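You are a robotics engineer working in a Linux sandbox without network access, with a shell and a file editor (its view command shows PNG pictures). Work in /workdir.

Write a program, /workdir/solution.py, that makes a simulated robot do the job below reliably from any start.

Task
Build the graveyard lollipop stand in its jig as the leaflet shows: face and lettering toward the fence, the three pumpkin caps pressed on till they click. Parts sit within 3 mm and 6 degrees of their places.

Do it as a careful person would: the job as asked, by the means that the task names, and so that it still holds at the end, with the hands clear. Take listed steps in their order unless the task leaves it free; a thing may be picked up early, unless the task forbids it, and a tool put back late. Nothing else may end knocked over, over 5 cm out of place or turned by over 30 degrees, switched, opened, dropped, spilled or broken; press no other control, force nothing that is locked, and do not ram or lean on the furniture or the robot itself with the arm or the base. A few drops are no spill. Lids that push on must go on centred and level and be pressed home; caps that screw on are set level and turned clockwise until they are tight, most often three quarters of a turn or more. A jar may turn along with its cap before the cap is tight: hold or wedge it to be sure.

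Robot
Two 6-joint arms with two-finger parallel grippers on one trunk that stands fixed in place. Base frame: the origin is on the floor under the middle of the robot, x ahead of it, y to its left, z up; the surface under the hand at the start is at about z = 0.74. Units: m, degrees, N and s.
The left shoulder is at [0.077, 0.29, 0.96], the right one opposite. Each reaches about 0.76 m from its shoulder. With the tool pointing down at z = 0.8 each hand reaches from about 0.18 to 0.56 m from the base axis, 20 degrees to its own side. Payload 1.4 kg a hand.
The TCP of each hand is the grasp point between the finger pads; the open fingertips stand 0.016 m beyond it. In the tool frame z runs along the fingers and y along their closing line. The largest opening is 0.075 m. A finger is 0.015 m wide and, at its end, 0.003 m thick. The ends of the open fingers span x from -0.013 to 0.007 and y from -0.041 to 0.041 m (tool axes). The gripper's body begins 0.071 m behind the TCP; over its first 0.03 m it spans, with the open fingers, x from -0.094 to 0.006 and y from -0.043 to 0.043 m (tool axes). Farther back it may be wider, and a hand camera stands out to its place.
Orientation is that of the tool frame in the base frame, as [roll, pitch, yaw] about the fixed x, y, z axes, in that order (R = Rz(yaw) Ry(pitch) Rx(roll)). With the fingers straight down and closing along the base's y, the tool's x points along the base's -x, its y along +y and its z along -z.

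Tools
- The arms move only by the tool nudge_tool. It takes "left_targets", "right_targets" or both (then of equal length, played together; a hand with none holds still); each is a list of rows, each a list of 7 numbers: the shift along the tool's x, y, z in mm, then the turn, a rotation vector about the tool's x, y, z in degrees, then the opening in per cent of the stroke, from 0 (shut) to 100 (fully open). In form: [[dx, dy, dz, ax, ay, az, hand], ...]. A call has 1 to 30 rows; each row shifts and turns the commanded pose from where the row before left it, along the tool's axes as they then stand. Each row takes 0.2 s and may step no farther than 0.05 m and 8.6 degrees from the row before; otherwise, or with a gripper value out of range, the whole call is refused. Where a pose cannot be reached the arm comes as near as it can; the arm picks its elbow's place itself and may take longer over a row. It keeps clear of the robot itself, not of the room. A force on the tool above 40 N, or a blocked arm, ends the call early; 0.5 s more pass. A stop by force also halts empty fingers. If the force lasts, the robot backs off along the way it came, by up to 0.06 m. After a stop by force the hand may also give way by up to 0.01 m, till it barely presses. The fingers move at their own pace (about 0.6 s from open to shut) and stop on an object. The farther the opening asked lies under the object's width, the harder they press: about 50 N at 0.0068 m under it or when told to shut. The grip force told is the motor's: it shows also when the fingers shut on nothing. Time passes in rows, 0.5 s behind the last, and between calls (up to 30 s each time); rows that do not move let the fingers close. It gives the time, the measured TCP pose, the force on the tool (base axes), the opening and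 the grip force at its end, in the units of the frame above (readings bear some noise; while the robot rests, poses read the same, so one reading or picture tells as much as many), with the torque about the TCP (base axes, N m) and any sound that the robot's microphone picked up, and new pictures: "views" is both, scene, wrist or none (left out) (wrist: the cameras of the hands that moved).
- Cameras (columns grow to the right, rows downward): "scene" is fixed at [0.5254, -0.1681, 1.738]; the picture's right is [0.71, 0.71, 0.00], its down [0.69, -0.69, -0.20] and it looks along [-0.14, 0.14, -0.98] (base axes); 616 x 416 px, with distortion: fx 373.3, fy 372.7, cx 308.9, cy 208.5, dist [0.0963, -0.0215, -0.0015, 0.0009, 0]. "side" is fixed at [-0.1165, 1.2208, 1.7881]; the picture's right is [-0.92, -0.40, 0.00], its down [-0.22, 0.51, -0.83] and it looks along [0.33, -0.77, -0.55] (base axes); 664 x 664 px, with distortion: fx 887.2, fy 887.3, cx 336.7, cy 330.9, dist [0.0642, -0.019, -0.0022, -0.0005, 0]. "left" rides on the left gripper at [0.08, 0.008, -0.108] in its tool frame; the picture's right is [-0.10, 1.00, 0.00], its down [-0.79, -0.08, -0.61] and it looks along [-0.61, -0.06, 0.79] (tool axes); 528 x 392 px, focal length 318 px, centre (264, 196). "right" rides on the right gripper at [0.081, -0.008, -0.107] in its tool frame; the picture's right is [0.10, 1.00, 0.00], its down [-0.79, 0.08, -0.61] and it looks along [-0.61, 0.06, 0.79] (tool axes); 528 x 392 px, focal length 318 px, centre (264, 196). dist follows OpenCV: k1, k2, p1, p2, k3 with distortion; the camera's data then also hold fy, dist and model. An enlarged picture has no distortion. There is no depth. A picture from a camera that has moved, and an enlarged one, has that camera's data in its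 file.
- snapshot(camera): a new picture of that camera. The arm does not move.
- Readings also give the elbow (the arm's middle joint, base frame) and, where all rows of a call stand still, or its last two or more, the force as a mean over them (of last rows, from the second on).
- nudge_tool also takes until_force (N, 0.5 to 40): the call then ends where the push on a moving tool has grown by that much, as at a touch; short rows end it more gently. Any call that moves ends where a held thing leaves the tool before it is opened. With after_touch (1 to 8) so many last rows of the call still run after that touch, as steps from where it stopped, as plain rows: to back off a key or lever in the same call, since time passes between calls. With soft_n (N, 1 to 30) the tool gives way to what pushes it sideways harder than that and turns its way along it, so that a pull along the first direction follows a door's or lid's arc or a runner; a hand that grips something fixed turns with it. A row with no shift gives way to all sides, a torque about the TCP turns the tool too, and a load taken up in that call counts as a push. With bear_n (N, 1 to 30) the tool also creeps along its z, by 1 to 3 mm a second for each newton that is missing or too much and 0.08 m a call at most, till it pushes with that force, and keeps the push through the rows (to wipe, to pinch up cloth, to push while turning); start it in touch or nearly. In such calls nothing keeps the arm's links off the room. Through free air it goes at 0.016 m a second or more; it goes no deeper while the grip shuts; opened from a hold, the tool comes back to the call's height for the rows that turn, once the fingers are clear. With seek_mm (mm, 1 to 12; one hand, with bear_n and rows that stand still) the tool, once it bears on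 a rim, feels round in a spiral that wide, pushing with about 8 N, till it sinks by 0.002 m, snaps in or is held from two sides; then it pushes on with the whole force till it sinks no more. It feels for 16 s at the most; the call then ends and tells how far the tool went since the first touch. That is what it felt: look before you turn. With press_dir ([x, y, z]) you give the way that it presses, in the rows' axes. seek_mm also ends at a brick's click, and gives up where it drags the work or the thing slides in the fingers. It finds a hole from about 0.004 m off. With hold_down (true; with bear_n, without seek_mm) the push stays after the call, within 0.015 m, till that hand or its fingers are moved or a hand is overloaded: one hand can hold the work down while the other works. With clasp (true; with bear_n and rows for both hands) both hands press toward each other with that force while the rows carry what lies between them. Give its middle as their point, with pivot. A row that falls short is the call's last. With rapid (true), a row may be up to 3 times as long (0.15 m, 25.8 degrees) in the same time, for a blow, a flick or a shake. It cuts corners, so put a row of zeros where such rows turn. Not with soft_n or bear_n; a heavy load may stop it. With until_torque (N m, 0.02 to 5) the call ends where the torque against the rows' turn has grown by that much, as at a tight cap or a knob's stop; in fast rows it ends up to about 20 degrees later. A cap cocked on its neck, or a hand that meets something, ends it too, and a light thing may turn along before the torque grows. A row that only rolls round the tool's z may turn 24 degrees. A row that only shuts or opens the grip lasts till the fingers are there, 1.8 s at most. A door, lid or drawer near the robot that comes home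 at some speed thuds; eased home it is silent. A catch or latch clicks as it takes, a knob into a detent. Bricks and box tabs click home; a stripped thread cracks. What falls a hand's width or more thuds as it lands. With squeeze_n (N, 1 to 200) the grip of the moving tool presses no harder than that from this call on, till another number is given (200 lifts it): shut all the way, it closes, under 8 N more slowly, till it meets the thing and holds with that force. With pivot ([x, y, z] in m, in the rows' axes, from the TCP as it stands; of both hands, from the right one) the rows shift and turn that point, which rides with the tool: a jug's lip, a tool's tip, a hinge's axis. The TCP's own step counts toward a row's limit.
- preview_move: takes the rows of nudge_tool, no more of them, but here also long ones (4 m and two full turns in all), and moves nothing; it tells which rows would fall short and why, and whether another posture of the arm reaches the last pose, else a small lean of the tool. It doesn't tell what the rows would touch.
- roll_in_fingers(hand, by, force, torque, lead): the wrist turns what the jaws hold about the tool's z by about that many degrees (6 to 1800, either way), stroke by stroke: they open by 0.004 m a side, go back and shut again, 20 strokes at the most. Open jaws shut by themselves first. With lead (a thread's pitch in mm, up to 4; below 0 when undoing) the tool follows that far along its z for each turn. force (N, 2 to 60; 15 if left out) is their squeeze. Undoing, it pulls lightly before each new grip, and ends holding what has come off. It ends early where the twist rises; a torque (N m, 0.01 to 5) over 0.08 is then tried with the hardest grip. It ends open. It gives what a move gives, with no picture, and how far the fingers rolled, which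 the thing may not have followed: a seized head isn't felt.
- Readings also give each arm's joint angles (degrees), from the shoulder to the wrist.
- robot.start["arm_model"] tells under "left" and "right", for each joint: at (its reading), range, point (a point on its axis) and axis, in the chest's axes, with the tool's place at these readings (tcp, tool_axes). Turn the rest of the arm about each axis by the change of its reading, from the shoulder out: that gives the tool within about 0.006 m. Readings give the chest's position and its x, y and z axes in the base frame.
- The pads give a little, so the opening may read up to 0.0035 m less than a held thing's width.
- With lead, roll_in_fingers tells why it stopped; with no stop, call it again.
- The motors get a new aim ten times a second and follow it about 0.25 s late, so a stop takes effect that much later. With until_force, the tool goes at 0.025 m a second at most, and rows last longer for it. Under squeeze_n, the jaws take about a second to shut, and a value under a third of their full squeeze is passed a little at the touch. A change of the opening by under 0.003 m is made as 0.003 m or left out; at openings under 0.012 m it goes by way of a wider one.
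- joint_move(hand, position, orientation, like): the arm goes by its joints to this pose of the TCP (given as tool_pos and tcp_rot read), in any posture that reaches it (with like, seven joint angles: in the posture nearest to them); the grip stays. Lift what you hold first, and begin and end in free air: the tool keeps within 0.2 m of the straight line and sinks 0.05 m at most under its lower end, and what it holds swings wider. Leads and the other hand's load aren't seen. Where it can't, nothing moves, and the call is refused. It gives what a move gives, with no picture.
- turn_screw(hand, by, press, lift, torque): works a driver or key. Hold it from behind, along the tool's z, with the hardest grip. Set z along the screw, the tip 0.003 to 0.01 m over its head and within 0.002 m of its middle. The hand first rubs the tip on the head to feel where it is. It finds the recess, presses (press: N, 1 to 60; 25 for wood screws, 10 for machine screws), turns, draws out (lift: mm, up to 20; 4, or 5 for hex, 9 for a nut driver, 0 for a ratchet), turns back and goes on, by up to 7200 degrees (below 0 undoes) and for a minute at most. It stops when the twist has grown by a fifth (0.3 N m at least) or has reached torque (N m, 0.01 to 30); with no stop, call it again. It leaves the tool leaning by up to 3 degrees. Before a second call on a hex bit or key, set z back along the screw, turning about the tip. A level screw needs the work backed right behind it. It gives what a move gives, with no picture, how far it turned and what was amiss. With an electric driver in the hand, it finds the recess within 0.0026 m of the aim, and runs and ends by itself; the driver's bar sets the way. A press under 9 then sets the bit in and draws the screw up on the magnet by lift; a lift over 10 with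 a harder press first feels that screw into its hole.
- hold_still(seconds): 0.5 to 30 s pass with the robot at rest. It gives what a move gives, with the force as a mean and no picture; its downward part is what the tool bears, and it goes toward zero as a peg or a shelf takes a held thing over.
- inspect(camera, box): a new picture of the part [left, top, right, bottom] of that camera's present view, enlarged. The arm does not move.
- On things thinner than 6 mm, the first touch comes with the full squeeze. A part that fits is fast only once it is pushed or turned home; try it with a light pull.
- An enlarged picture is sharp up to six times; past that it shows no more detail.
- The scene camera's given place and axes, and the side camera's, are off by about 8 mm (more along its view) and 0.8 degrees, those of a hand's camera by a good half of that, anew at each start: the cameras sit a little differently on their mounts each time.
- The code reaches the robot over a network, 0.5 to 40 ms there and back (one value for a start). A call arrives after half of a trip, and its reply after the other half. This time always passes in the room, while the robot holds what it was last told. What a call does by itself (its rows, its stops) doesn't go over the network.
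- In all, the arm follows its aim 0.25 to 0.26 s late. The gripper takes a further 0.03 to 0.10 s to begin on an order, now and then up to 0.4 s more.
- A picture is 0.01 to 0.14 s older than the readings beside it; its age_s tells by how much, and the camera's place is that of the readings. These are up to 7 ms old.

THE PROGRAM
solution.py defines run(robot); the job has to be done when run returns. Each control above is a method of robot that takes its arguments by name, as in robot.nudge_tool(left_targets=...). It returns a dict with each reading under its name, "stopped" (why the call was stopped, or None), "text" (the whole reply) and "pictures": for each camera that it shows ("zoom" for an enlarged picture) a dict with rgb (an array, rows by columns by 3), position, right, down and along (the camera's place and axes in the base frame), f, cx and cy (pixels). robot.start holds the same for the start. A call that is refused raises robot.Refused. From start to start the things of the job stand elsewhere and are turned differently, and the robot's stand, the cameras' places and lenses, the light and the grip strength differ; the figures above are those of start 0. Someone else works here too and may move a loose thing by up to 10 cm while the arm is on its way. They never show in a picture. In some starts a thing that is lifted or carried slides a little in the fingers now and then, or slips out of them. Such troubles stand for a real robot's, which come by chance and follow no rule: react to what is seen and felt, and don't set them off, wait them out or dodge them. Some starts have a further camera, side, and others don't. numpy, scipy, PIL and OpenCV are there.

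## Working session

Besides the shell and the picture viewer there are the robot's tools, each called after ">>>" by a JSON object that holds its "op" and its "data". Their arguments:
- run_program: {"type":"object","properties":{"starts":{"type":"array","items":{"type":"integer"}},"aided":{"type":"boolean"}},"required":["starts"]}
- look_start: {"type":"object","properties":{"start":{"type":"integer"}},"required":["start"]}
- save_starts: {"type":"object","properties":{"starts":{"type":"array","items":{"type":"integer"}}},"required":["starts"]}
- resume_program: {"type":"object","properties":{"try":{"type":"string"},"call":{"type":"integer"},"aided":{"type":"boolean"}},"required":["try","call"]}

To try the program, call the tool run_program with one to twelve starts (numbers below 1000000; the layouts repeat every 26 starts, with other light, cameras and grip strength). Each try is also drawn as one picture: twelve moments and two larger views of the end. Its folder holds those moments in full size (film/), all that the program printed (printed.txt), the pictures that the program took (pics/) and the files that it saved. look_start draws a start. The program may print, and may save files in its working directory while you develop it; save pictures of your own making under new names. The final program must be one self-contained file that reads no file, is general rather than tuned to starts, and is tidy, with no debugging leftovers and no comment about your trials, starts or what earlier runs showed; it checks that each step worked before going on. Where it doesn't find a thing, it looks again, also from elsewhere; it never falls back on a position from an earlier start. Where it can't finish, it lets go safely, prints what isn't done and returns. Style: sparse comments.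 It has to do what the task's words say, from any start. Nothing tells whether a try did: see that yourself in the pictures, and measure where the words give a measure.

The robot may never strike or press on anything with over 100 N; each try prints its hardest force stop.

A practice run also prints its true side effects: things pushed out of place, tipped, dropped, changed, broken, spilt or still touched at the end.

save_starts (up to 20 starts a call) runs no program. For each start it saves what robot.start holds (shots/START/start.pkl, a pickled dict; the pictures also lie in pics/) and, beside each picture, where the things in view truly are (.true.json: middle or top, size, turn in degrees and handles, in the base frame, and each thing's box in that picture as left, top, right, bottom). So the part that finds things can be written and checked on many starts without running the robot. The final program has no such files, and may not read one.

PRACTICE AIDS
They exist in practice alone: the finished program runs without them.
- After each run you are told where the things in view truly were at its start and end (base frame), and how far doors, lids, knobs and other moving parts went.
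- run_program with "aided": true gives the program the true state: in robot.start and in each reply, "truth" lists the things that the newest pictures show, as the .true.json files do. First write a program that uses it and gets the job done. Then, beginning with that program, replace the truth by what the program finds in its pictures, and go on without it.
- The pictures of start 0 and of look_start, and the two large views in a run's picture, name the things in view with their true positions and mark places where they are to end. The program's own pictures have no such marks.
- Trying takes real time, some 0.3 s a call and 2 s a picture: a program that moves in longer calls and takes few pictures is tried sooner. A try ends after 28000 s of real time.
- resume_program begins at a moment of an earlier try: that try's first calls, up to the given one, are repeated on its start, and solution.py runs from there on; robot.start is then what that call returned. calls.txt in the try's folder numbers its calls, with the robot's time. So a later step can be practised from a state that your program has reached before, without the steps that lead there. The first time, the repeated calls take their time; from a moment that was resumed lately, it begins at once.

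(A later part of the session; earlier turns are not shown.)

```bash
cd /workdir; cat dev/leans.py dev/lolly.py; sed -n 365,400p solution.py; sed -n 1990,2030p solution.py; sed -n 2520,2830p solution.py
```

```text
import sys,glob,re
for d in sorted(glob.glob(f'runs/{sys.argv[1]}*')):
    out={k:[] for k in ('yellow','purple','red')}; last=None; step=''; call=0
    for l in open(d+'/trace.txt'):
        m=re.match(r'\s+\[(\d+)\] (\w+)(.*)',l)
        if m:
            call=int(m[1])
            if m[2]=='pick':
                for k in out:
                    if k in m[3]: out[k].append('P')
        m=re.match(r'\s+fit \d+ (\w+)',l)
        if m and m[1]!='base': last=m[1]
        m=re.match(r'\s+result ([\d.]+) .* lean (\S+) (\S+)',l)
        if m and last in out and float(m[1])<9: out[last].append(f'{call}:({m[2]},{m[3]})')
    print(d)
    for k,v in out.items(): print('  ',k[0],' '.join(v))

import random as _rnd
def _plumb(self, arm, step):
    rig, part, ball = self.rig, arm.held, anchor(step.kind)
    for go in range(9):
        h=_rnd.choice((-1.0,0.8,2.5))*MM; sq=_rnd.choice((1,3,10)); 
        if go==0: sq=3
        else:
            rig.settle(arm, shift(*(apply(part.pose,pinch)-apply(arm.pose@arm.grip,pinch)))@arm.pose, 1.0*MM, 2, fade=1.0)
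            rig.set_opening(arm,0,squeeze_n=sq); rig.wait(1)
            arm.held, arm.grip = part, inv(arm.pose)@part.pose
        for it in range(4):
            self.find_held(arm, self.stereo(step, surround(part, 0.004)))
            top = apply(part.pose, ball)
            off = top - apply(step.goal(rig.base.pose), ball) - h*UP
            self.trace('plumb', off, part.pose, step.goal(rig.base.pose), arm)
            if norm(off * (1, 1, 0.3)) < 0.7 * MM or it==3:
                break
            if off[2]<-1.5*MM or off[2]>2.5*MM: arm.aim=arm.reading
            rig.line(arm, shift(*(top - off)) @ swing(part.pose[:3, 2], UP) @ shift(*-top) @ arm.pose, 0.001)
        pinch=np.array([0,0,inv(arm.grip)[2,3]]) if arm.span<0.01 else ball
        before=arm.pose; lean0=part.pose[:3,2]; F0=arm.force; foot=part.pose[:3,3]-step.goal(rig.base.pose)[:3,3]
        side=unit(before[:3,1]*(1,1,0)); away=np.cross(side,UP); away*=np.sign(away@before[:3,2]); A=np.array([away,side,UP])
        inhand=apply(arm.grip,pinch)
        if go==0: rig.send(arm, np.array([arm.aim] * 4), squeeze_n=sq)
        arm.held = None; w=arm.width
        rig.set_opening(arm, arm.width + 0.0032)
        rig.wait(2)
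        moved=arm.pose[:3,3]-before[:3,3]; F1=arm.force
        fit=self.fit(part, Guess(part.pose,(0.7,0.7,1.5),(3,3,1),part.pose), self.stereo(step, surround(part, 0.004)))
        lean1=part.pose[:3,2]
        print('    TRIAL',step.kind,go,arm.hand,'span',round(arm.span*1000),'w',round(w*1000,1),round(arm.width*1000,1),'tilt',round(angle(before[:3,2],-UP)),'ctilt',round(90-angle(before[:3,1],UP)),'h',h*1000,'sq',sq,'off',(A@(off+h*UP)*1000).round(1),'foot',(A@foot*1000).round(1)[:2],'in',(inhand*1000).round(1),
              'moved',(A@moved*1000).round(1),'dF',(A@(F1-F0)).round(1),'lean0',(A@lean0/DEG).round(1)[:2],'lean1',(A@lean1/DEG).round(1)[:2],bool(fit))
        if not fit: break
    step.tried=True
Hands.plumb=_plumb
_sits=Job.sits
Job.sits=lambda s,step: _sits(s,step) or getattr(step,'tried',False)
def _begin2(s,step):
    if s.steps.index(step)>4: raise Trouble('stop')
    _begin(s,step)
Job.begin=_begin2
def _w2(s):
    s.steps[0].done=s.steps[1].done=True
    for step in s.steps[2:]:
        s.begin(step); step.done=s.attempt(s.build,step,6)
Job.work=_w2
            + both_sides([(29.7, 60), (41.7, 83), (35.5, 84.7), (26.3, 67.5)])
            + both_sides([(12.4, 83.7), (23.5, 96), (18.5, 102.5), (11.4, 98.2)])
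            + both_sides([(23.5, 96), (29.5, 119), (23.2, 121), (18.5, 102.5)]))


def lollipop(colour):
    ball = [(3.2, 75.3), (10.1, 79.5), (12.8, 85.7), (12.8, 93), (9.9, 100), (2.5, 103)]
    return Shape([('stick', lathe([(2, 0), (2, 67)], 16)), (colour, lathe([(5.7, 66.8), (2.6, 75.3)], 16)),
                  (colour, lathe(ball, 16))], rough=0.25)


SHAPES = {
    'base': Shape([('green', block((-70, 70), (-130, 130), (-26, 0)))],
                  [slot(*p) for p in SLOTS.values()] + [ring(*p, 0, 2.4, 12) for p in STICK_HOLES.values()]
                  + [ring(*p, 0, 5.2) for p in POST_HOLES], floor=-1),
    'pegged': Shape(TAB + made_of('bark', [mirrored([(16.5, 0), (13.8, 12)]), mirrored([(13.8, 12), (12.8, 60)])]
                                  + both_sides([(5, 60), (12.8, 60), (12.5, 84), (11, 128), (6.5, 128), (5, 125)])
                                  + BRANCHES)),
    'forked': Shape(made_of('bark', both_sides([(6.5, 0), (16.5, 0), (13.8, 12), (5, 12), (5, 3)])
                            + both_sides([(13.8, 12), (12.8, 62), (5, 62), (5, 12)])
                            + [mirrored([(12.8, 62), (12.5, 84), (11.6, 100), (9, 130), (0, 142)])] + BRANCHES)),
    'ghost': Shape(TAB + made_of('white', [mirrored([(23, 0), (20, 30)]),
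                                           plate([(20, 30), (-20, 30)] + arch(18, 70, 10))]
                                 + both_sides([(20, 30), (29, 43), (25, 49), (19, 46)])),
                   [eye(-6, 74, 3.2, 4.4), eye(6, 74, 3.2, 4.4), eye(0, 62, 3.4, 5)]),
    'round': Shape(TAB + made_of('stone', [plate([(22, 0), (-22, 0)] + arch(22, 38, 10))])),
    'cross': Shape(TAB + made_of('stone', [mirrored([(18, 0), (18, 8), (8, 12)]), mirrored([(8, 12), (8, 72)]),
                                           mirrored([(22, 42), (22, 56)])])),
    'pointed': Shape(TAB + made_of('stone', [mirrored([(22, 0), (22, 42), (13, 57), (0, 68)])])),
    'yellow': lollipop('yellow'), 'purple': lollipop('purple'), 'red': lollipop('red'),
    'post': Shape([('wood', lathe([(4.8, -14), (4.8, 0)])), ('black', lathe([(7.5, 0), (7.5, 22)])),
                   ('wood', lathe([(4, 22), (4, 41), (3, 42)]))]),
    'rail': Shape([('black', block((-10, 10), (-122, 122), (0, 9)))], [ring(0, y, 9, 4.8) for _, y in POST_HOLES]),
    'cap': Shape([('orange', lathe([(9.1, 0), (11.7, 3.3), (11.7, 13.7), (9.1, 17)], 16)),
                  ('green', lathe([(2.3, 17), (1.9, 23)], 12))], [(ring(0, 0, 0, 4.2)[0][::-1], -UP)], rough=0.35),
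    'rack': Shape([('pine', block((-135.5, 135.5), (-75, 75), (-19.5, 0)))], floor=-1),
        self.placing = {arm: (reach_costs(arm, tools, self.widths[:, None], self.things, self.rise, RELEASE_PLAY)
                              + self.drawback(arm, tools)).min(1) + 2 * self.costs for arm in rig.arms}
        self.easy = {arm: self.easy_poses(arm) for arm in rig.arms}

    def drawback(self, arm, tools):
        """Cost of placing the part with these tool poses, beyond that of reaching them.

        A stretched arm aims badly, a leaning hand gives way as it presses a cap on, and from skew fingers a
        lollipop tips into a corner of its hole.
        """
        bend = np.nan_to_num(arm.about_read(arm.inverse(tools))[..., 2]) - STRAIGHT
        cost = 3 * np.exp(-((bend - 7) / 9) ** 2)
        if self.part.kind in STICK_HOLES:
            return cost + 1.2 * np.abs(np.sin(2 * closing_bearing(inv(self.target) @ tools) * DEG)) - 0.5
        return cost + (self.part.kind == 'cap') * (angle(tools[..., :3, 2], -UP) / 28) ** 2

    def direct(self, arm):
        """Cost of placing the part as it is held, and the part's best turn for it."""
        turns = self.turns @ rz(-closing_bearing(inv(arm.grip))) if self.part.kind in STICK_HOLES else self.turns
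        poses = self.target @ turns
        costs = held_costs(arm, poses, self.things, self.rise) + self.drawback(arm, poses @ inv(arm.grip))
        return costs.min(), turns[costs.argmin()]

    def easy_poses(self, arm, count=6000):
        """Easy tool poses between the arms."""
        yaw, tilt, roll = RNG.uniform((-20, -10, -180), (130, 110, 180), (count, 3)).T
        tools = tool_pose(SIDE[arm.hand] * yaw, tilt, roll)
        tools[:, :3, 3] = RNG.uniform((0.28, -0.12, 0.88), (0.5, 0.12, 1.02), (count, 3))
        return tools[arm.strain(arm.inverse(tools)) < 0.3]

    def meeting(self, old, new):
        """Cost of passing the part from one grip to another, and the giver's tool pose for it."""
        gap = hands_gap(old, new)
        if gap < HANDS_APART:
            return np.inf, None
        giver, taker = old.arm, new.arm
        gives = self.easy[giver]
        takes = gives @ inv(old.pose) @ new.pose
        cost = taker.strain(taker.inverse(takes)) + 3 * (gives[:, 2, 3] - 0.88)
        for k in np.argsort(cost)[:8]:
            if cost[k] > 1.5:
            if self.lower(arm, step, goal(), radius * MM):
                return True
            rig.line(arm, tool(step.rise + HOVER), 0.004)
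            rig.settle(arm, tool(step.rise + HOVER))
        raise Trouble(f'the {part.kind} does not go in')

    def lower(self, arm, step, goal, radius):
        """Lowers the held part along the goal's axis, circling where it catches; tells whether it is down."""
        rig, part = self.rig, arm.held

        def height():
            return (inv(goal) @ part.pose)[2, 3]

        def tool(level):
            return goal @ shift(z=level) @ inv(arm.grip)

        catches = 0
        rig.clicked = False
        while catches < 3:
            before = height()
            level = max(before - 0.009, -0.005)
            rig.line(arm, tool(level), 0.0015, fade=0.4)
            if height() < (0.005 if step.kind == 'cap' else 0.0015):
                break
            if height() > before - 0.002:
                caught = height()
                self.circle(arm, tool(caught), radius, 0.007 + 0.003 * catches)
                catches += 1 if height() < caught - 0.002 else 2
        if step.kind == 'cap' and height() < step.rise - 0.002:
            self.press_home(arm, step)
            return True
        return height() < 0.004 and (inv(goal) @ self.push(arm, SEATING))[2, 3] < 0.003

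    def circle(self, arm, tool, radius, sink):
        """A spiral out and back about the tool pose, under a downward push that is spent after sinking so far."""
        t = np.linspace(0, 1, 56)
        r, a = radius * np.interp(t, (0, 0.8, 1), (0.2, 1, 0)), t * 14 * np.pi
        path = arm.inverse(shift(r * np.cos(a), r * np.sin(a)) @ tool)
        if np.isnan(path).any():
            raise Trouble('out of reach')
        lean = arm.lean(arm.q, apply(arm.held.pose, (0, 0, arm.held.shape.low[2])))
        lean *= sink / (arm.pose[2, 3] - arm.forward(arm.q + lean)[2, 3])
        self.rig.follow(arm, path + lean * np.interp(t, (0, 0.05, 0.9, 1), (0.3, 1, 1, 0.3))[:, None], 1.0, 0.4)

    def push(self, arm, force):
        """Pushes the held part straight down and eases off again. Returns the part's pose under the push."""
        q, rows = arm.q, int(force / 3) + 2
        ramp = np.linspace(0, force, rows + 1)[1:, None]
        with contextlib.suppress(Trouble):
            self.rig.follow(arm, q + ramp * arm.lean(q, arm.held.pose[:3, 3]), 0.7, 0.4)
        pushed, eased = arm.held.pose, q + (arm.q - q) * SEATING / force
        self.rig.follow(arm, np.linspace(arm.commanded, eased, rows // 2 + 2)[1:], 0.7, 0.8)
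        return pushed

    def press_home(self, arm, step):
        for force in PRESSES:
            if not self.rig.clicked:
                self.push(arm, force)
        step.clicked |= self.rig.clicked

    def plumb(self, arm, step):
        """Stands a lollipop upright in its hole, where it has play, and lets it come to rest between the fingers."""
        rig, part, ball = self.rig, arm.held, anchor(step.kind)
        for moves_left in (3, 2, 1, 0):
            self.find_held(arm, self.stereo(step, surround(part, 0.004)))
            top, goal = apply(part.pose, ball), apply(step.goal(rig.base.pose), ball + MM * UP)
            if norm((top - goal) * (1, 1, 0.3)) < 0.7 * MM or not moves_left:
                break
            rig.line(arm, shift(*goal) @ swing(part.pose[:3, 2], UP) @ shift(*-top) @ arm.pose, 0.001)
        rig.shut(arm, (GENTLE,))
        arm.held = None
        rig.set_opening(arm, arm.width + 0.0032)
        rig.wait(2)
# --------------------------------------------------------------------- job

class Job(Hands):
    """Works through the leaflet, checking each step and taking it up again where it fails."""

    def __init__(self, rig, survey, steps):
        super().__init__(rig, survey)
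        self.steps = steps
        self.spurned = []

    def holder(self):
        return next((arm for arm in self.rig.arms if arm.held), None)

    def unused(self):
        return [part for part in self.survey.parts if not any(step.done and step.part is part for step in self.steps)]

    def near_place(self, step):
        return bool(step.part) and not step.part.lost and self.offset(step)[0] < 0.008

    def stand_back(self):
        for arm in self.rig.arms:
            if not arm.held:
                self.rig.park(arm)
        return True

    def refresh(self):
        """Clears the view and checks where the loose parts are."""
        self.stand_back()
        fitted = [step.part for step in self.steps if self.near_place(step)]
        self.survey.update(self.survey.view(), [part for part in self.unused() if part not in fitted])

    def seek(self, part):
        """Goes over the bench with the hand cameras for a part that the scene camera does not show."""
        rig, spots = self.rig, self.survey.spots((-0.29, 0.2), (-0.33, 0.5), 0.15)
        low = zone(rig.base.pose, (-330, 250), (-420, 540), (-30, 70))
        rig.things.append(low)
        for spot in sorted(spots, key=lambda spot: spot[0] if part.pose is None else norm(spot - part.pose[:3, 3])):
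            arm = self.nearer_arm(spot)
            with contextlib.suppress(*MISHAPS):
                self.watch(arm, spot + box_points((-0.06, -0.06, 0), (0.06, 0.06, 0.02)), (0.26, 0.34), elevation=65)
                self.survey.find(part, rig.look(arm))
            if not part.lost:
                break
        rig.things.remove(low)
        if part.lost:
            self.survey.phantoms.clear()
            self.presume_in_place(part, np.inf)
            raise Trouble(f'the {part.kind} is nowhere to be seen')

    def presume_in_place(self, part, within):
        """Has the next look for a part that was lost near its place begin there."""
        for step in self.steps:
            if step.part is part and part.handled and self.offset(step)[0] < step.rise + within:
                part.put(self.nearest_goal(step))

    def recover(self):
        """Frees the hands after a mishap; a part that is still held stays in its hand."""
        rig = self.rig
        rig.wait()
        for arm in rig.arms:
            with contextlib.suppress(Trouble):
                if arm.held:
                    self.check_hold(arm)
            with contextlib.suppress(Trouble):
                if arm.held and arm.held.kind == 'cap' and rig.clicked:
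                    next(step for step in self.steps if step.part is arm.held).clicked = True
                    self.let_go(arm, arm.span + RELEASE_PLAY)
                elif not arm.held and not arm.opening:
                    self.let_go(arm, arm.width + RELEASE_PLAY)
                elif arm.stopped:
                    rig.line(arm, shift(z=0.025) @ arm.pose if arm.held else arm.pose @ shift(z=-0.03))
            arm.stopped = False
        rig.clicked = False
        for part in self.survey.parts:
            if part.slipped:
                part.slipped = False
                self.presume_in_place(part, 0.01)

    def attempt(self, tries, task, *arguments):
        """Repeats a task until it reports success; tells whether it did."""
        self.spurned = []
        for _ in range(tries):
            try:
                if task(*arguments):
                    return True
            except MISHAPS as trouble:
                print(trouble)
                self.recover()
        return False

    # Bringing parts within easy reach

    def wrest(self, part, views):
        """Takes a part by any grip that gets it off the bench; or sweeps it nearer, if it is a lollipop that is far."""
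        for fit in FITS:
            cost, grip = easiest_grip(self.rig, part, self.rig.loose(part), self.spurned, fit)
            if (cost > 2.4 or self.spurned) and fit is FITS[0]:
                risk, skew = stretched_grip(self.rig, part)
                far = part.kind in STICK_HOLES and self.distance(part) > 0.68 and risk > 2.8 + 0.7 * part.sweeps
                way = far and sweeping_way(self.rig, part)
                if way:
                    part.sweeps += 1
                    return self.sweep(part, *way, views)
                cost, grip = (risk, skew) if skew else (cost, grip)
            if np.isfinite(cost):
                return self.try_grip(part, grip, views)
        raise Trouble(f'no way to take the {part.kind}')

    def try_grip(self, part, grip, views):
        self.spurned.append(grip)
        self.pick(part, grip, views)
        self.spurned = []

    def distance(self, part):
        """How far the part is from the nearer arm's mount."""
        return min(norm(apply(part.pose, anchor(part.kind)) - mount(hand)) for hand in SIDE)

    def shut_in(self, part):
        """Whether the parts that come before this one would leave no good way to take it."""
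        base = self.rig.base.pose
        if part.lost or apply(inv(base) @ part.pose, part.shape.middle)[0] < 0:
            return False
        last = max(k for k, step in enumerate(self.steps) if step.kind == part.kind)
        built = [Thing(step.kind, base @ step.at) for step in self.steps[:last] if not step.done]
        return easiest_grip(self.rig, part, self.rig.loose(part) + built)[0] > 2.8

    def bring_forward(self, step):
        """Moves a part of the step's kind, if one would be shut in, to the front of the bench."""
        if not self.holder():
            self.refresh()
            parts = [part for part in self.unused() if part.kind == step.kind]
            for part in parts:
                if part.lost and (part.handled or part.sweeps):
                    self.seek(part)
            part = next(filter(self.shut_in, parts), None)
            if not part:
                return True
            self.wrest(part, self.examine(part))
        arm = self.holder()
        if arm:
            planner = Planner(self.rig, arm.held, step)
            self.present(arm, planner)
            self.set_down(arm, planner)
        return False

    # Building

    def offset(self, step):
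        """How far the part's middle is from its place, and by how many degrees it is turned."""
        part, place, turns = step.part, self.rig.base.pose @ step.at, PINCHES[step.kind][1]
        turned = (angle(part.pose[:3, 2], UP) if turns is ROUND
                  else norm(twist(inv(place @ rz(turns)) @ part.pose)[:, 3:], axis=1).min() / DEG)
        return norm(apply(part.pose, part.shape.middle) - apply(place, part.shape.middle)), turned

    def nearest_goal(self, step):
        goals = step.goal(self.rig.base.pose) @ rz(PINCHES[step.kind][1])
        return goals[norm(twist(inv(goals) @ step.part.pose)[:, 3:], axis=1).argmin()]

    def sits(self, step):
        distance, turned = self.offset(step)
        if step.kind == 'cap':
            return distance < ((2.7 if step.reseats < 2 else 4.6) if step.clicked else 1.8 * (step.reseats > 2)) * MM
        if step.reseats > 3:
            return distance < 4.6 * MM and turned < 5.8
        if step.kind in STICK_HOLES:
            # A lollipop may rest against a face of its square hole; toward a corner it leans too far.
            lean = np.abs((inv(self.rig.base.pose) @ step.part.pose)[:2, 2]) / DEG
            return distance < 4.6 * MM and turned < 5.8 and lean.min() < 0.95
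        return distance < 2.7 * MM and turned < 5.8

    def check(self, step):
        part = step.part
        return self.fit(part, self.seated(part), self.stereo(step, surround(part, 0.006))) and self.sits(step)

    def choose(self, step):
        """Gives the step the handiest part of its kind."""
        parts = [part for part in self.unused() if part.kind == step.kind]
        found = [part for part in parts if not part.lost]
        if len(found) > 1:
            found.sort(key=lambda part: Planner(self.rig, part, step).pick()[0])
        step.part = (found or parts)[0]

    def may_relay(self, step):
        return step.kind not in RACK_PLACES and step.relays < 2

    def fetch(self, step, views):
        """Takes the step's part from the bench."""
        part, step.clicked = step.part, False
        planner = Planner(self.rig, part, step)
        cost, grip = planner.pick(spurned=self.spurned)
        if grip and not (cost > 6.5 and self.may_relay(step)):
            return self.try_grip(part, grip, views)
        self.wrest(part, views)
        if self.holder():
            self.present(self.holder(), planner)

    def reseat(self, step, views):
        """Grips a part that is nearly in its place and presses it down; if that did not help before, draws it out."""
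        rig, part = self.rig, step.part
        if PINCHES[step.kind][1] is ROUND:
            part.put(part.pose @ rz(-heading(inv(rig.base.pose) @ part.pose)))
        goal = self.nearest_goal(step)
        draw = step.reseats % 2 == 1 and not step.clicked and norm((part.pose - goal)[:3, 3]) > 3.5 * MM
        step.reseats += 1
        lift = step.rise + 2 * HOVER if draw else 0.0
        planner = Planner(rig, part, step)
        costs, grips = zip(*(planner.pick(lift, self.spurned, goal, fit) for fit in FITS[:3]))
        grip = grips[np.argmin(np.add(costs, (0, 1.3, 3)))]
        if not grip:
            raise Trouble(f'no way to get at the {part.kind}')
        self.spurned.append(grip)
        self.pick(part, grip, views, lift)
        if not draw:
            self.attend(grip.arm, step, goal)
            self.lower(grip.arm, step, goal, 1.5 * MM)
            self.release(grip.arm, step)

    def release(self, arm, step):
        if step.kind in STICK_HOLES:
            self.plumb(arm, step)
        self.let_go(arm, arm.span + RELEASE_PLAY, step.kind not in STICK_HOLES)
        self.rig.clicked = False

    def place(self, arm, step):
        """Puts the held part in, passing it between the hands as far as needed; or sets it down for a new grip."""
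        for _ in range(8):
            planner = Planner(self.rig, step.part, step)
            cost, turn = planner.direct(arm)
            way = planner.onward(arm.hold(), cost)
            if (way[0] if way else cost) > (5.2 if self.may_relay(step) else 50):
                break
            if way:
                arm = self.hand_over(*way[1:])
            elif self.insert(arm, step, turn):
                self.release(arm, step)
                return True
        step.relays += 1
        self.set_down(arm, planner)
```

```bash
cd /workdir && sed -n 2830,2968p solution.py
```

```text
        self.set_down(arm, planner)
        return False

    def build(self, step):
        """One go at a step; tells whether its part now sits in place."""
        if not self.holder():
            self.refresh()
            if not step.part:
                self.choose(step)
            if step.part.lost:
                self.seek(step.part)
            views = self.examine(step.part, self.near_place(step))
            if self.sits(step):
                return True
            distance, turned = self.offset(step)
            if distance < step.rise + HOVER and turned < 15:
                self.reseat(step, views)
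                if not self.holder():
                    return self.check(step)
            else:
                self.fetch(step, views)
                if not self.holder():
                    return False
        if self.holder().held is not step.part:
            raise Trouble('a hand is not free')
        return self.place(self.holder(), step) and self.check(step)

    def review(self):
        """Looks over the finished parts that carry no others and notes which of them no longer sit in place."""
        done = [step for step in self.steps if step.done]
        rig, steps = self.rig, [step for step in done if not any(step in later.on for later in done)]
        X = np.vstack([skin_of(step.part)[::3] for step in steps])
        views, rays = {}, []
        for arm in rig.arms:
            self.watch(arm, X, (0.27, 0.34), rays, [step.part for step in steps], 50)
            rays.append((arm.pose @ arm.lens)[:3, 3] - X.mean(0))
        for arm in rig.arms:
            views[arm] = self.base_views(arm, X)[0]
        for step in steps:
            part = step.part
            close = [rig.enlarge(arm.hand, view, surround(part, 0.008)) or view for arm, view in views.items()]
            step.doubted = not (self.fit(part, self.seated(part), close) and self.sits(step))
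        return True

    def confirm(self, step):
        self.examine(step.part, True)
        return self.sits(step)

    def mend(self, rounds):
        """Looks the finished parts over and sets right those that have shifted, for so many rounds at most."""
        for _ in range(rounds):
            for step in self.steps:
                if step.kind in STICK_HOLES:
                    step.reseats = 0
            if any(step.done for step in self.steps) and not self.holder():
                self.attempt(3, self.review)
            doubted = [step for step in self.steps if step.doubted]
            for step in doubted:
                step.reseats, step.doubted = min(step.reseats, 2), False
                step.done = self.attempt(1, self.confirm, step)
            shifted = [step for step in doubted if not step.done]
            for step in shifted:
                step.done = self.attempt(8, self.build, step)
                self.empty_hands()
            if not shifted:
                break

    def work(self):
        behind = [part for part in self.unused() if part.kind in STRETCHES and self.shut_in(part)]
        for kind in dict.fromkeys(part.kind for part in sorted(behind, key=self.distance)):
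            self.attempt(12, self.bring_forward, [step for step in self.steps if step.kind == kind][-1])
            self.empty_hands()
        for step in [step for step in self.steps if not step.done]:
            for again in range(3):
                if again or step.kind in ('ghost', 'rail'):
                    self.empty_hands()
                    self.mend(1)
                step.done = all(under.done for under in step.on) and self.attempt(7, self.build, step)
                if step.done:
                    break
            else:
                return
        self.mend(4)

    def empty_hands(self):
        """Puts down whatever is still held."""
        for _ in range(3):
            if self.holder():
                self.recover()
            arm = self.holder()
            if arm:
                step = next(step for step in self.steps if step.kind == arm.held.kind)
                with contextlib.suppress(*MISHAPS):
                    self.set_down(arm, Planner(self.rig, arm.held, step))


def prepare(robot, steps):
    """Finds the base, calibrates the arms against it and surveys the bench."""
    rig = Rig(robot)
    unseen = [zone(np.eye(4), (170, 1000), (-700, 700), (700, 890))]
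    rig.things += unseen
    for posture in (PARKED, RAISED, PARKED):
        for arm in rig.arms:
            rig.move(arm, posture)
        picture = straightened(robot.snapshot(camera='scene')['pictures']['scene'])
        found = find_base(picture)
        if found:
            break
    else:
        raise Trouble('the base is not to be seen')
    base, balance = found
    rig.things.remove(unseen[0])
    rig.first_base, rig.base = base, Thing('base', base)
    unseen = [zone(base, (130, 500), (-400, 700), (0, 400)), zone(base, (-500, 500), (-500, -400), (0, 900)),
              zone(base, (-330, 500), (-500, 700), (-30, 45)), zone(base, (-250, 150), (-500, -140), (-30, 130))]
    rig.things += [rig.base, *unseen]
    for arm in rig.arms:
        calibrate(rig, arm)
        rig.park(arm)
    rig.things = [thing for thing in rig.things if thing not in unseen] + surroundings(rig.base.pose)
    camera = rig.base.pose @ inv(base) @ camera_pose(picture)
    job = Job(rig, Survey(rig, [Thing(step.kind) for step in steps], camera, balance), steps)
    job.refresh()
    return job


def run(robot):
    steps = leaflet_steps()
    try:
        job = prepare(robot, steps)
        try:
            job.work()
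        finally:
            job.empty_hands()
            job.attempt(3, job.stand_back)
    except MISHAPS as trouble:
        print(trouble)
    left = [step.kind for step in steps if not step.done]
    print('Not done: ' + ', '.join(left) if left else 'The stand is built.')
```

```bash
cd /workdir && cat src/30_vision.py; ls runs/060_start1318/pics | sort -n | tail -90 | grep png | tr '\n' ' '
```

```text
# ------------------------------------------------------------------ vision

# Per material: log(r/g), log(b/g), their tolerances, and the range of log brightness.
COLOURS = {
    'green': (-0.39, -0.68, 0.14, 0.25, 3.0, 5.3),
    'bark': (0.28, -0.51, 0.14, 0.22, 2.0, 3.95),
    'white': (0.03, -0.33, 0.11, 0.17, 3.8, 6.0),
    'stone': (0.02, -0.30, 0.10, 0.16, 3.2, 4.9),
    'stick': (0.02, -0.35, 0.10, 0.17, 3.7, 6.0),
    'wood': (0.19, -0.64, 0.13, 0.20, 3.1, 5.3),
    'bench': (0.19, -0.64, 0.13, 0.20, 4.15, 5.4),
    'pine': (0.09, -0.55, 0.09, 0.14, 3.8, 5.4),
    'paper': (-0.03, -0.30, 0.08, 0.12, 4.1, 6.0),
    'black': (0.08, -0.31, 0.18, 0.20, 0.0, 4.0),
    'orange': (0.66, -1.16, 0.17, 0.30, 3.0, 5.0),
    'yellow': (0.28, -1.70, 0.15, 0.45, 3.2, 5.2),
    'purple': (0.73, 0.35, 0.30, 0.40, 2.6, 4.8),
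    'red': (1.30, -0.60, 0.38, 0.32, 2.6, 4.8),
}
BASE_RGB = np.array([62.0, 97.0, 46.0])


def likeness(logs, material):
    red, blue, red_tol, blue_tol, dark, bright = COLOURS[material]
    r, g, b = logs[..., 0], logs[..., 1], logs[..., 2]
    level = (r + g + b) / 3
    off = (np.maximum(dark - level, 0) + np.maximum(level - bright, 0)) / 0.15
    return np.exp(-0.5 * (((r - g - red) / red_tol) ** 2 + ((b - g - blue) / blue_tol) ** 2 + off ** 2))


def sample(image, uv):
    uv = (uv - 0.5).astype(np.float32)
    return cv2.remap(image, uv[..., 0], uv[..., 1], cv2.INTER_LINEAR, borderMode=cv2.BORDER_REPLICATE)


class Eye:
    """A camera at one moment; all its pictures share the pose and the hands that stood in its way."""

    def __init__(self, guess, balance=1.0, blockers=()):
        self.guess, self.balance, self.blockers = guess, balance, list(blockers)

    @property
    def pose(self):
        return self.guess.pose


class View:
    def __init__(self, picture, eye):
        self.eye, self.f = eye, picture['f']
        self.centre = np.array([picture['cx'], picture['cy']])
        self.size = np.array(picture['rgb'].shape[1::-1])
        self.picture, self.raw = picture, picture['rgb']
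        self.rgb = cv2.GaussianBlur((self.raw * eye.balance).astype(np.float32), (0, 0), 0.8)
        self.logs = np.log(self.rgb + 8)
        self.colours, self.contrasts = {}, {}

    def pixels(self, local):
        return self.centre + self.f * local[..., :2] / np.maximum(local[..., 2:], 1e-3)

    def project(self, X):
        return self.pixels(apply(inv(self.eye.pose), X))

    def ground(self, uv, z):
        """Where the rays through these pixels meet the level z."""
        ray = np.concatenate([(uv - self.centre) / self.f, np.ones(np.shape(uv)[:-1] + (1,))], -1)
        ray = ray @ self.eye.pose[:3, :3].T
        return self.eye.pose[:3, 3] + ray * (z - self.eye.pose[2, 3]) / ray[..., 2:]

    def shows(self, uv, margin=3):
        return ((uv > margin) & (uv < self.size - margin)).all(-1)

    def colour(self, material, blur=0):
        if (material, blur) not in self.colours:
            self.colours[material, blur] = (cv2.GaussianBlur(self.colour(material), (0, 0), blur) if blur
                                            else likeness(self.logs, material))
        return self.colours[material, blur]

    def contrast(self, blur):
        """Edge strength (0 to 255) in eight directions, widened by blur."""
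        if blur not in self.contrasts:
            if blur:
                width = np.ones((2 * int(blur / 2) + 1,) * 2, np.uint8)
                layers = [cv2.GaussianBlur(cv2.dilate(m, width), (0, 0), 0.7 * blur) for m in self.contrast(0)]
            else:
                smooth = cv2.GaussianBlur(np.log(self.rgb + 20), (0, 0), 1.0)
                gx, gy = (cv2.Sobel(smooth, cv2.CV_32F, i, 1 - i) / 8 for i in (1, 0))
                xx, xy, yy = (gx * gx).sum(2), (gx * gy).sum(2), (gy * gy).sum(2)
                power = xx + yy + 1e-9
                layers = []
                for a in np.arange(8) * np.pi / 8:
                    share = (xx * np.cos(a) ** 2 + xy * np.sin(2 * a) + yy * np.sin(a) ** 2) / power
                    layers.append(np.round(255 * share ** 6 * power / (power + 0.06 ** 2)).astype(np.uint8))
            self.contrasts[blur] = np.array(layers)
        return self.contrasts[blur]


def hidden(origin, X, blockers):
    """Which of the points X lie behind one of the (shape, pose) blockers."""
    out = np.zeros(len(X), bool)
    length = norm(X - origin, axis=1)
    rays = unit(X - origin)
    for shape, pose in blockers:
        to = apply(pose, shape.middle) - origin
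        near = ~out & (norm(np.cross(rays, to), axis=1) < shape.radius) & (norm(to) - shape.radius < length)
        if near.any():
            depth = shape.cast(apply(inv(pose), origin), rays[near] @ pose[:3, :3])[0]
            out[near] = depth < length[near] - 1.5 * MM
    return out


RIM, FOLD, MARK = range(3)


class Outline:
    """Points along the edges that a shape shows in a view, with normals that point outward."""

    def __init__(self, shape, pose, view, blockers=(), count=350, margin=-3):
        local = inv(view.eye.pose) @ pose
        origin = inv(local)[:3, 3]
        E, marks = shape.edges, shape.marks
        front1, front2 = (((origin - E[:, :3]) * E[:, k:k + 3]).sum(1) > 0 for k in (6, 9))
        E = E[(front1 != front2) | (front1 & ((E[:, 6:9] * E[:, 9:12]).sum(1) < 0.5))]
        marks = marks[(unit(origin - marks[:, :3]) * marks[:, 6:]).sum(1) > 0.15]
        a, b = np.vstack([E[:, :3], marks[:, :3]]), np.vstack([E[:, 3:6], marks[:, 3:6]])
        away = np.vstack([E[:, 6:9] + E[:, 9:12], np.cross(marks[:, 3:6] - marks[:, :3], marks[:, 6:])])
        piece = np.r_[E[:, 12], np.full(len(marks), -1)].astype(int)

        ua, ub = view.pixels(apply(local, a)), view.pixels(apply(local, b))
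        length = np.minimum(norm(ub - ua, axis=1), 3000)
        ends = np.cumsum(length)
        spots = np.arange(1.0, ends[-1], 2.0)
        k = np.searchsorted(ends, spots)
        X = b[k] + (a[k] - b[k]) * ((ends[k] - spots) / length[k])[:, None]
        Y = apply(local, X)
        keep = np.flatnonzero(view.shows(view.pixels(Y), -margin) & (Y[:, 2] > 0.03))
        stride = max(1, len(keep) // (2 * count))
        keep, self.spacing = keep[::stride], 2.0 * stride
        k, X, Y = k[keep], X[keep], Y[keep]
        side = unit(np.cross(X - origin, b[k] - a[k]))
        side *= np.where((side * away[k]).sum(1) < 0, -1, 1)[:, None]
        pixel = Y[:, 2:] / view.f

        mark = piece[k] < 0
        inner, inner_piece, inner_normal = shape.cast(origin, X - 0.02 * MM * side - origin)
        outer, outer_piece, outer_normal = shape.cast(origin, X + 0.3 * pixel * side - origin)
        seen = np.isfinite(inner) & ((inner_piece == piece[k]) | (inner > 1 - 0.5 * MM / Y[:, 2]))
        material = shape.materials[np.where(mark, inner_piece, piece[k])]
        rim = ~np.isfinite(outer) | (shape.materials[outer_piece] != material)
        fold = (inner_normal * outer_normal).sum(1) < 0.6
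        keep = np.flatnonzero(seen & (mark | rim | fold))
        keep = keep[~hidden(view.eye.pose[:3, 3], apply(pose, X[keep]), [*blockers, *view.eye.blockers])]
        self.X, self.material = X[keep], material[keep]
        self.kind = np.where(mark, MARK, np.where(rim, RIM, FOLD))[keep]
        self.uv = view.pixels(Y[keep])
        self.sharpness = 1 / pixel[keep, 0]
        self.normal = unit((side[keep] @ local[:3, :3].T)[:, :2])
        self.view = view

    def __len__(self):
        return len(self.X)

    def score(self, poses, blur):
        """How well the picture agrees with the outline at each pose, summed over its points."""
        view = self.view
        pick = np.arange(0, len(self), max(1, len(self) // 100))
        local = (inv(view.eye.pose) @ poses).astype(np.float32)
        uv = view.pixels(self.X[pick].astype(np.float32) @ local[:, :3, :3].transpose(0, 2, 1) + local[:, None, :3, 3])
        shown = view.shows(uv, 1)
        n = self.normal[pick]
        turn = np.round(np.arctan2(n[:, 1], n[:, 0]) * 8 / np.pi).astype(int) % 8
        ij = np.clip(uv, 0, view.size - 1).astype(int)
        total = view.contrast(blur)[turn, ij[..., 1], ij[..., 0]] / np.float32(255)
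        inward = -n * np.where(self.kind[pick] == MARK, -1, 1)[:, None] * (1.5 + blur)
        for material in set(self.material[pick]):
            of = self.material[pick] == material
            colour = view.colour(material, 0.6 * blur)
            total[:, of] += 0.7 * sample(colour, uv[:, of] + inward[of])
            total[:, of] -= 0.5 * sample(colour, uv[:, of] - inward[of]) * (self.kind[pick][of] != FOLD)
        return np.average(np.where(shown, total, 0.35), 1, np.where(self.kind[pick] == FOLD, 0.5, 1)) * len(self)

    def match(self, reach):
        """Offset along each normal to the likeliest edge within reach (pixels), and its strength."""
        view, gap = self.view, 8
        steps = np.arange(-2 * np.ceil(reach) - gap, 2 * np.ceil(reach) + gap + 1) / 2
        uv = self.uv[:, None] + steps[:, None] * self.normal[:, None]
        rgb = sample(view.rgb, uv)
        mid, inside, outside = slice(gap, -gap), slice(gap - 5, -gap - 5), slice(gap + 5, 5 - gap)
        rise = rgb[:, gap + 2:2 - gap] - rgb[:, gap - 2:-gap - 2]
        slope = norm(rise, axis=2)
        level = norm(rise / (rgb[:, mid] + 20), axis=2)
        strength = level ** 2 / (level ** 2 + 0.13 ** 2)
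        for material in set(self.material):
            of = self.material == material
            like = likeness(np.log(rgb[of] + 8), material)
            kind = self.kind[of, None]
            dark = np.where(rise[of, :, 1] > 0, 1.0, 0.6 if material == 'black' else 0.0)
            strength[of] *= np.where(kind == MARK, dark * (0.25 + 0.75 * like[:, outside]),
                                     np.where(kind == RIM, (0.4 + 0.6 * like[:, inside]) * (1 - 0.4 * like[:, outside]),
                                              0.6 * (0.3 + 0.7 * np.minimum(like[:, inside], like[:, outside]))))
        peak = np.zeros(slope.shape, bool)
        peak[:, 1:-1] = (slope[:, 1:-1] >= slope[:, :-2]) & (slope[:, 1:-1] > slope[:, 2:])
        strength *= peak & view.shows(uv[:, mid], 2) & (np.abs(steps[mid]) <= reach)
        j = np.clip((strength * np.exp(-(steps[mid] / reach) ** 2)).argmax(1), 1, slope.shape[1] - 2)
        i = np.arange(len(j))
        bend = np.minimum(slope[i, j - 1] - 2 * slope[i, j] + slope[i, j + 1], -1e-6)
        return steps[mid][j] + np.clip(0.25 * (slope[i, j - 1] - slope[i, j + 1]) / bend, -0.5, 0.5), strength[i, j]

    def jacobian(self, pose):
        """Change of each point's place along its normal with a small motion of the shape."""
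        X = apply(pose, self.X)
        eye = self.view.eye.pose
        Y = apply(inv(eye), X)
        g = np.c_[self.normal, -(self.normal * Y[:, :2]).sum(1) / Y[:, 2]] * self.view.f / Y[:, 2:] @ eye[:3, :3].T
        return np.c_[g, np.cross(X, g)]


def search(shape, guess, views, blockers=(), particles=1500):
    """Coarse match by annealed sampling; returns the best z of the guess."""
    outlines = [Outline(shape, guess.pose, view, blockers, 150, 60) for view in views]
    outlines = [o for o in outlines if len(o) > 5]
    if not outlines:
        return np.zeros(6)
    J = np.vstack([o.jacobian(guess.pose) for o in outlines]) @ guess.gain()
    seen = J.T @ J / len(J)
    blurs = [b for b in (12, 6, 3) if b < 0.8 * np.sqrt(np.trace(seen))] + [1.5]
    count = sum(map(len, outlines))
    z = 1.3 * RNG.standard_normal((particles, 6))
    z[0] = 0
    for blur in np.repeat(blurs, 3):
        poses = guess.at(z)
        score = sum(o.score(poses, blur) for o in outlines) / count - 0.004 * (z * z).sum(1)
        best = z[np.argsort(-score)[:particles // 40]]
        jitter = np.linalg.cholesky(np.linalg.inv(seen / (0.5 * blur) ** 2 + 6 * np.eye(6)))
        steps = RNG.standard_normal((20 * len(best), 6)) @ jitter.T * RNG.uniform(0.3, 1.2, (20 * len(best), 1))
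        z = np.vstack([best, np.repeat(best, 20, 0) + steps])
    return z[0]


class Fit:
    """Pose of a shape from picture edges.

    The poses of the eyes give way as far as they are uncertain, and each may see the shape a little swollen or shrunk.
    """

    def __init__(self, shape, guess, views, blockers=(), start=None):
        eyes = list(dict.fromkeys(view.eye for view in views))
        z = np.zeros((1 + len(eyes), 7))
        z[0, :6] = search(shape, guess, views, blockers) if start is None else start
        cov = np.eye(z.size)
        self.support, self.points = 0.0, 0
        for reach in (7.0, 6.0, 5.0, 3.5, 2.5, 2.0):
            found = []
            for view in views:
                k = 1 + eyes.index(view.eye)
                pose = view.eye.pose @ inv(view.eye.guess.at(z[k, :6])) @ guess.at(z[0, :6])
                outline = Outline(shape, pose, view, blockers)
                if len(outline):
                    J, rough = outline.jacobian(pose), shape.rough * outline.sharpness
                    A = np.zeros((len(J), *z.shape))
                    A[:, 0, :6], A[:, k, :6], A[:, k, 6] = J @ guess.gain(), -J @ view.eye.guess.gain(), rough
                    offset, strength = outline.match(reach + rough.mean())
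                    alike = np.maximum(0.006 * outline.sharpness / outline.spacing, 1)
                    found.append((A.reshape(len(J), -1), offset - rough * z[k, 6], strength, rough, alike,
                                  outline.kind != FOLD))
            if not found:
                self.support, self.points = 0.0, 0
                break
            A, offset, strength, rough, alike, telling = map(np.concatenate, zip(*found))
            step = np.zeros(z.size)
            for scale in np.geomspace(reach / 2, max(0.6, reach / 5), 6):
                weight = strength / (1 + (offset - A @ step) ** 2 / (scale ** 2 + rough ** 2)) ** 2
                weight /= (1 + scale) ** 2 + alike * rough ** 2
                cov = np.linalg.inv(A.T @ (A * weight[:, None]) + np.eye(z.size))
                step = cov @ (A.T @ (weight * offset) - z.ravel())
            z += step.reshape(z.shape)
            agree = (np.abs(offset - A @ step) < np.hypot(1.3, rough)) * np.minimum(strength / 0.3, 1)
            self.points = int(telling.sum())
            self.support = agree[telling].sum() / max(self.points, 1)
        z = z[:, :6]
        self.z = z[0]  # dev
        self.eyes = {eye: eye.guess.at(moved) for eye, moved in zip(eyes, z[1:])}
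        self.guess = guess.narrowed(z[0], cov[:6, :6])
        self.pose = self.guess.pose
        self.seen = shape, views, blockers

    def seen_by(self, view):
        """The pose as it appears to the view's eye."""
        return view.eye.pose @ inv(self.eyes[view.eye]) @ self.pose

    def merit(self):
        """The support, weighted by how well edges and colours agree."""
        shape, views, blockers = self.seen
        outlines = [Outline(shape, self.seen_by(view), view, blockers) for view in views]
        total = sum(o.score(self.seen_by(o.view)[None], 1.5)[0] for o in outlines if len(o))
        return self.support * total / (sum(map(len, outlines)) + 10)


def sight(eye, shape, pose, views, blockers=(), least=0.55):
    """Corrects the eye's pose by a shape of known pose. Returns the fit, or None if it is poor."""
    prior = eye.guess
    stand_in = Guess(pose, about=prior.about)
    stand_in.root = prior.root
    eye.guess = Guess(prior.pose)
    fit = Fit(shape, stand_in, views, blockers)
    if fit.support < least or fit.points < 100:
        eye.guess = prior
        return None
    eye.guess = Guess(pose @ inv(fit.pose) @ prior.pose, about=prior.about)
    eye.guess.root = fit.guess.root
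    return fit


2499_left.png 2500_zoom.png 2505_left.png 2506_zoom.png 2514_left.png 2515_zoom.png 2527_left.png 2528_zoom.png 2530_right.png 2531_zoom.png 2535_left.png 2536_zoom.png 2538_right.png 2539_zoom.png 2548_left.png 2549_zoom.png 2551_right.png 2552_zoom.png 2559_left.png 2560_zoom.png 2562_right.png 2563_zoom.png 2564_zoom.png 2565_zoom.png 2566_zoom.png 2567_zoom.png 2568_zoom.png 2569_zoom.png 2570_zoom.png 2571_zoom.png 2572_zoom.png 2573_zoom.png 2574_zoom.png 2575_zoom.png 2576_zoom.png 2577_zoom.png 2578_zoom.png 2579_zoom.png 2580_zoom.png 2581_zoom.png 2582_zoom.png 2583_zoom.png 2584_zoom.png 2585_zoom.png 2586_zoom.png 
```

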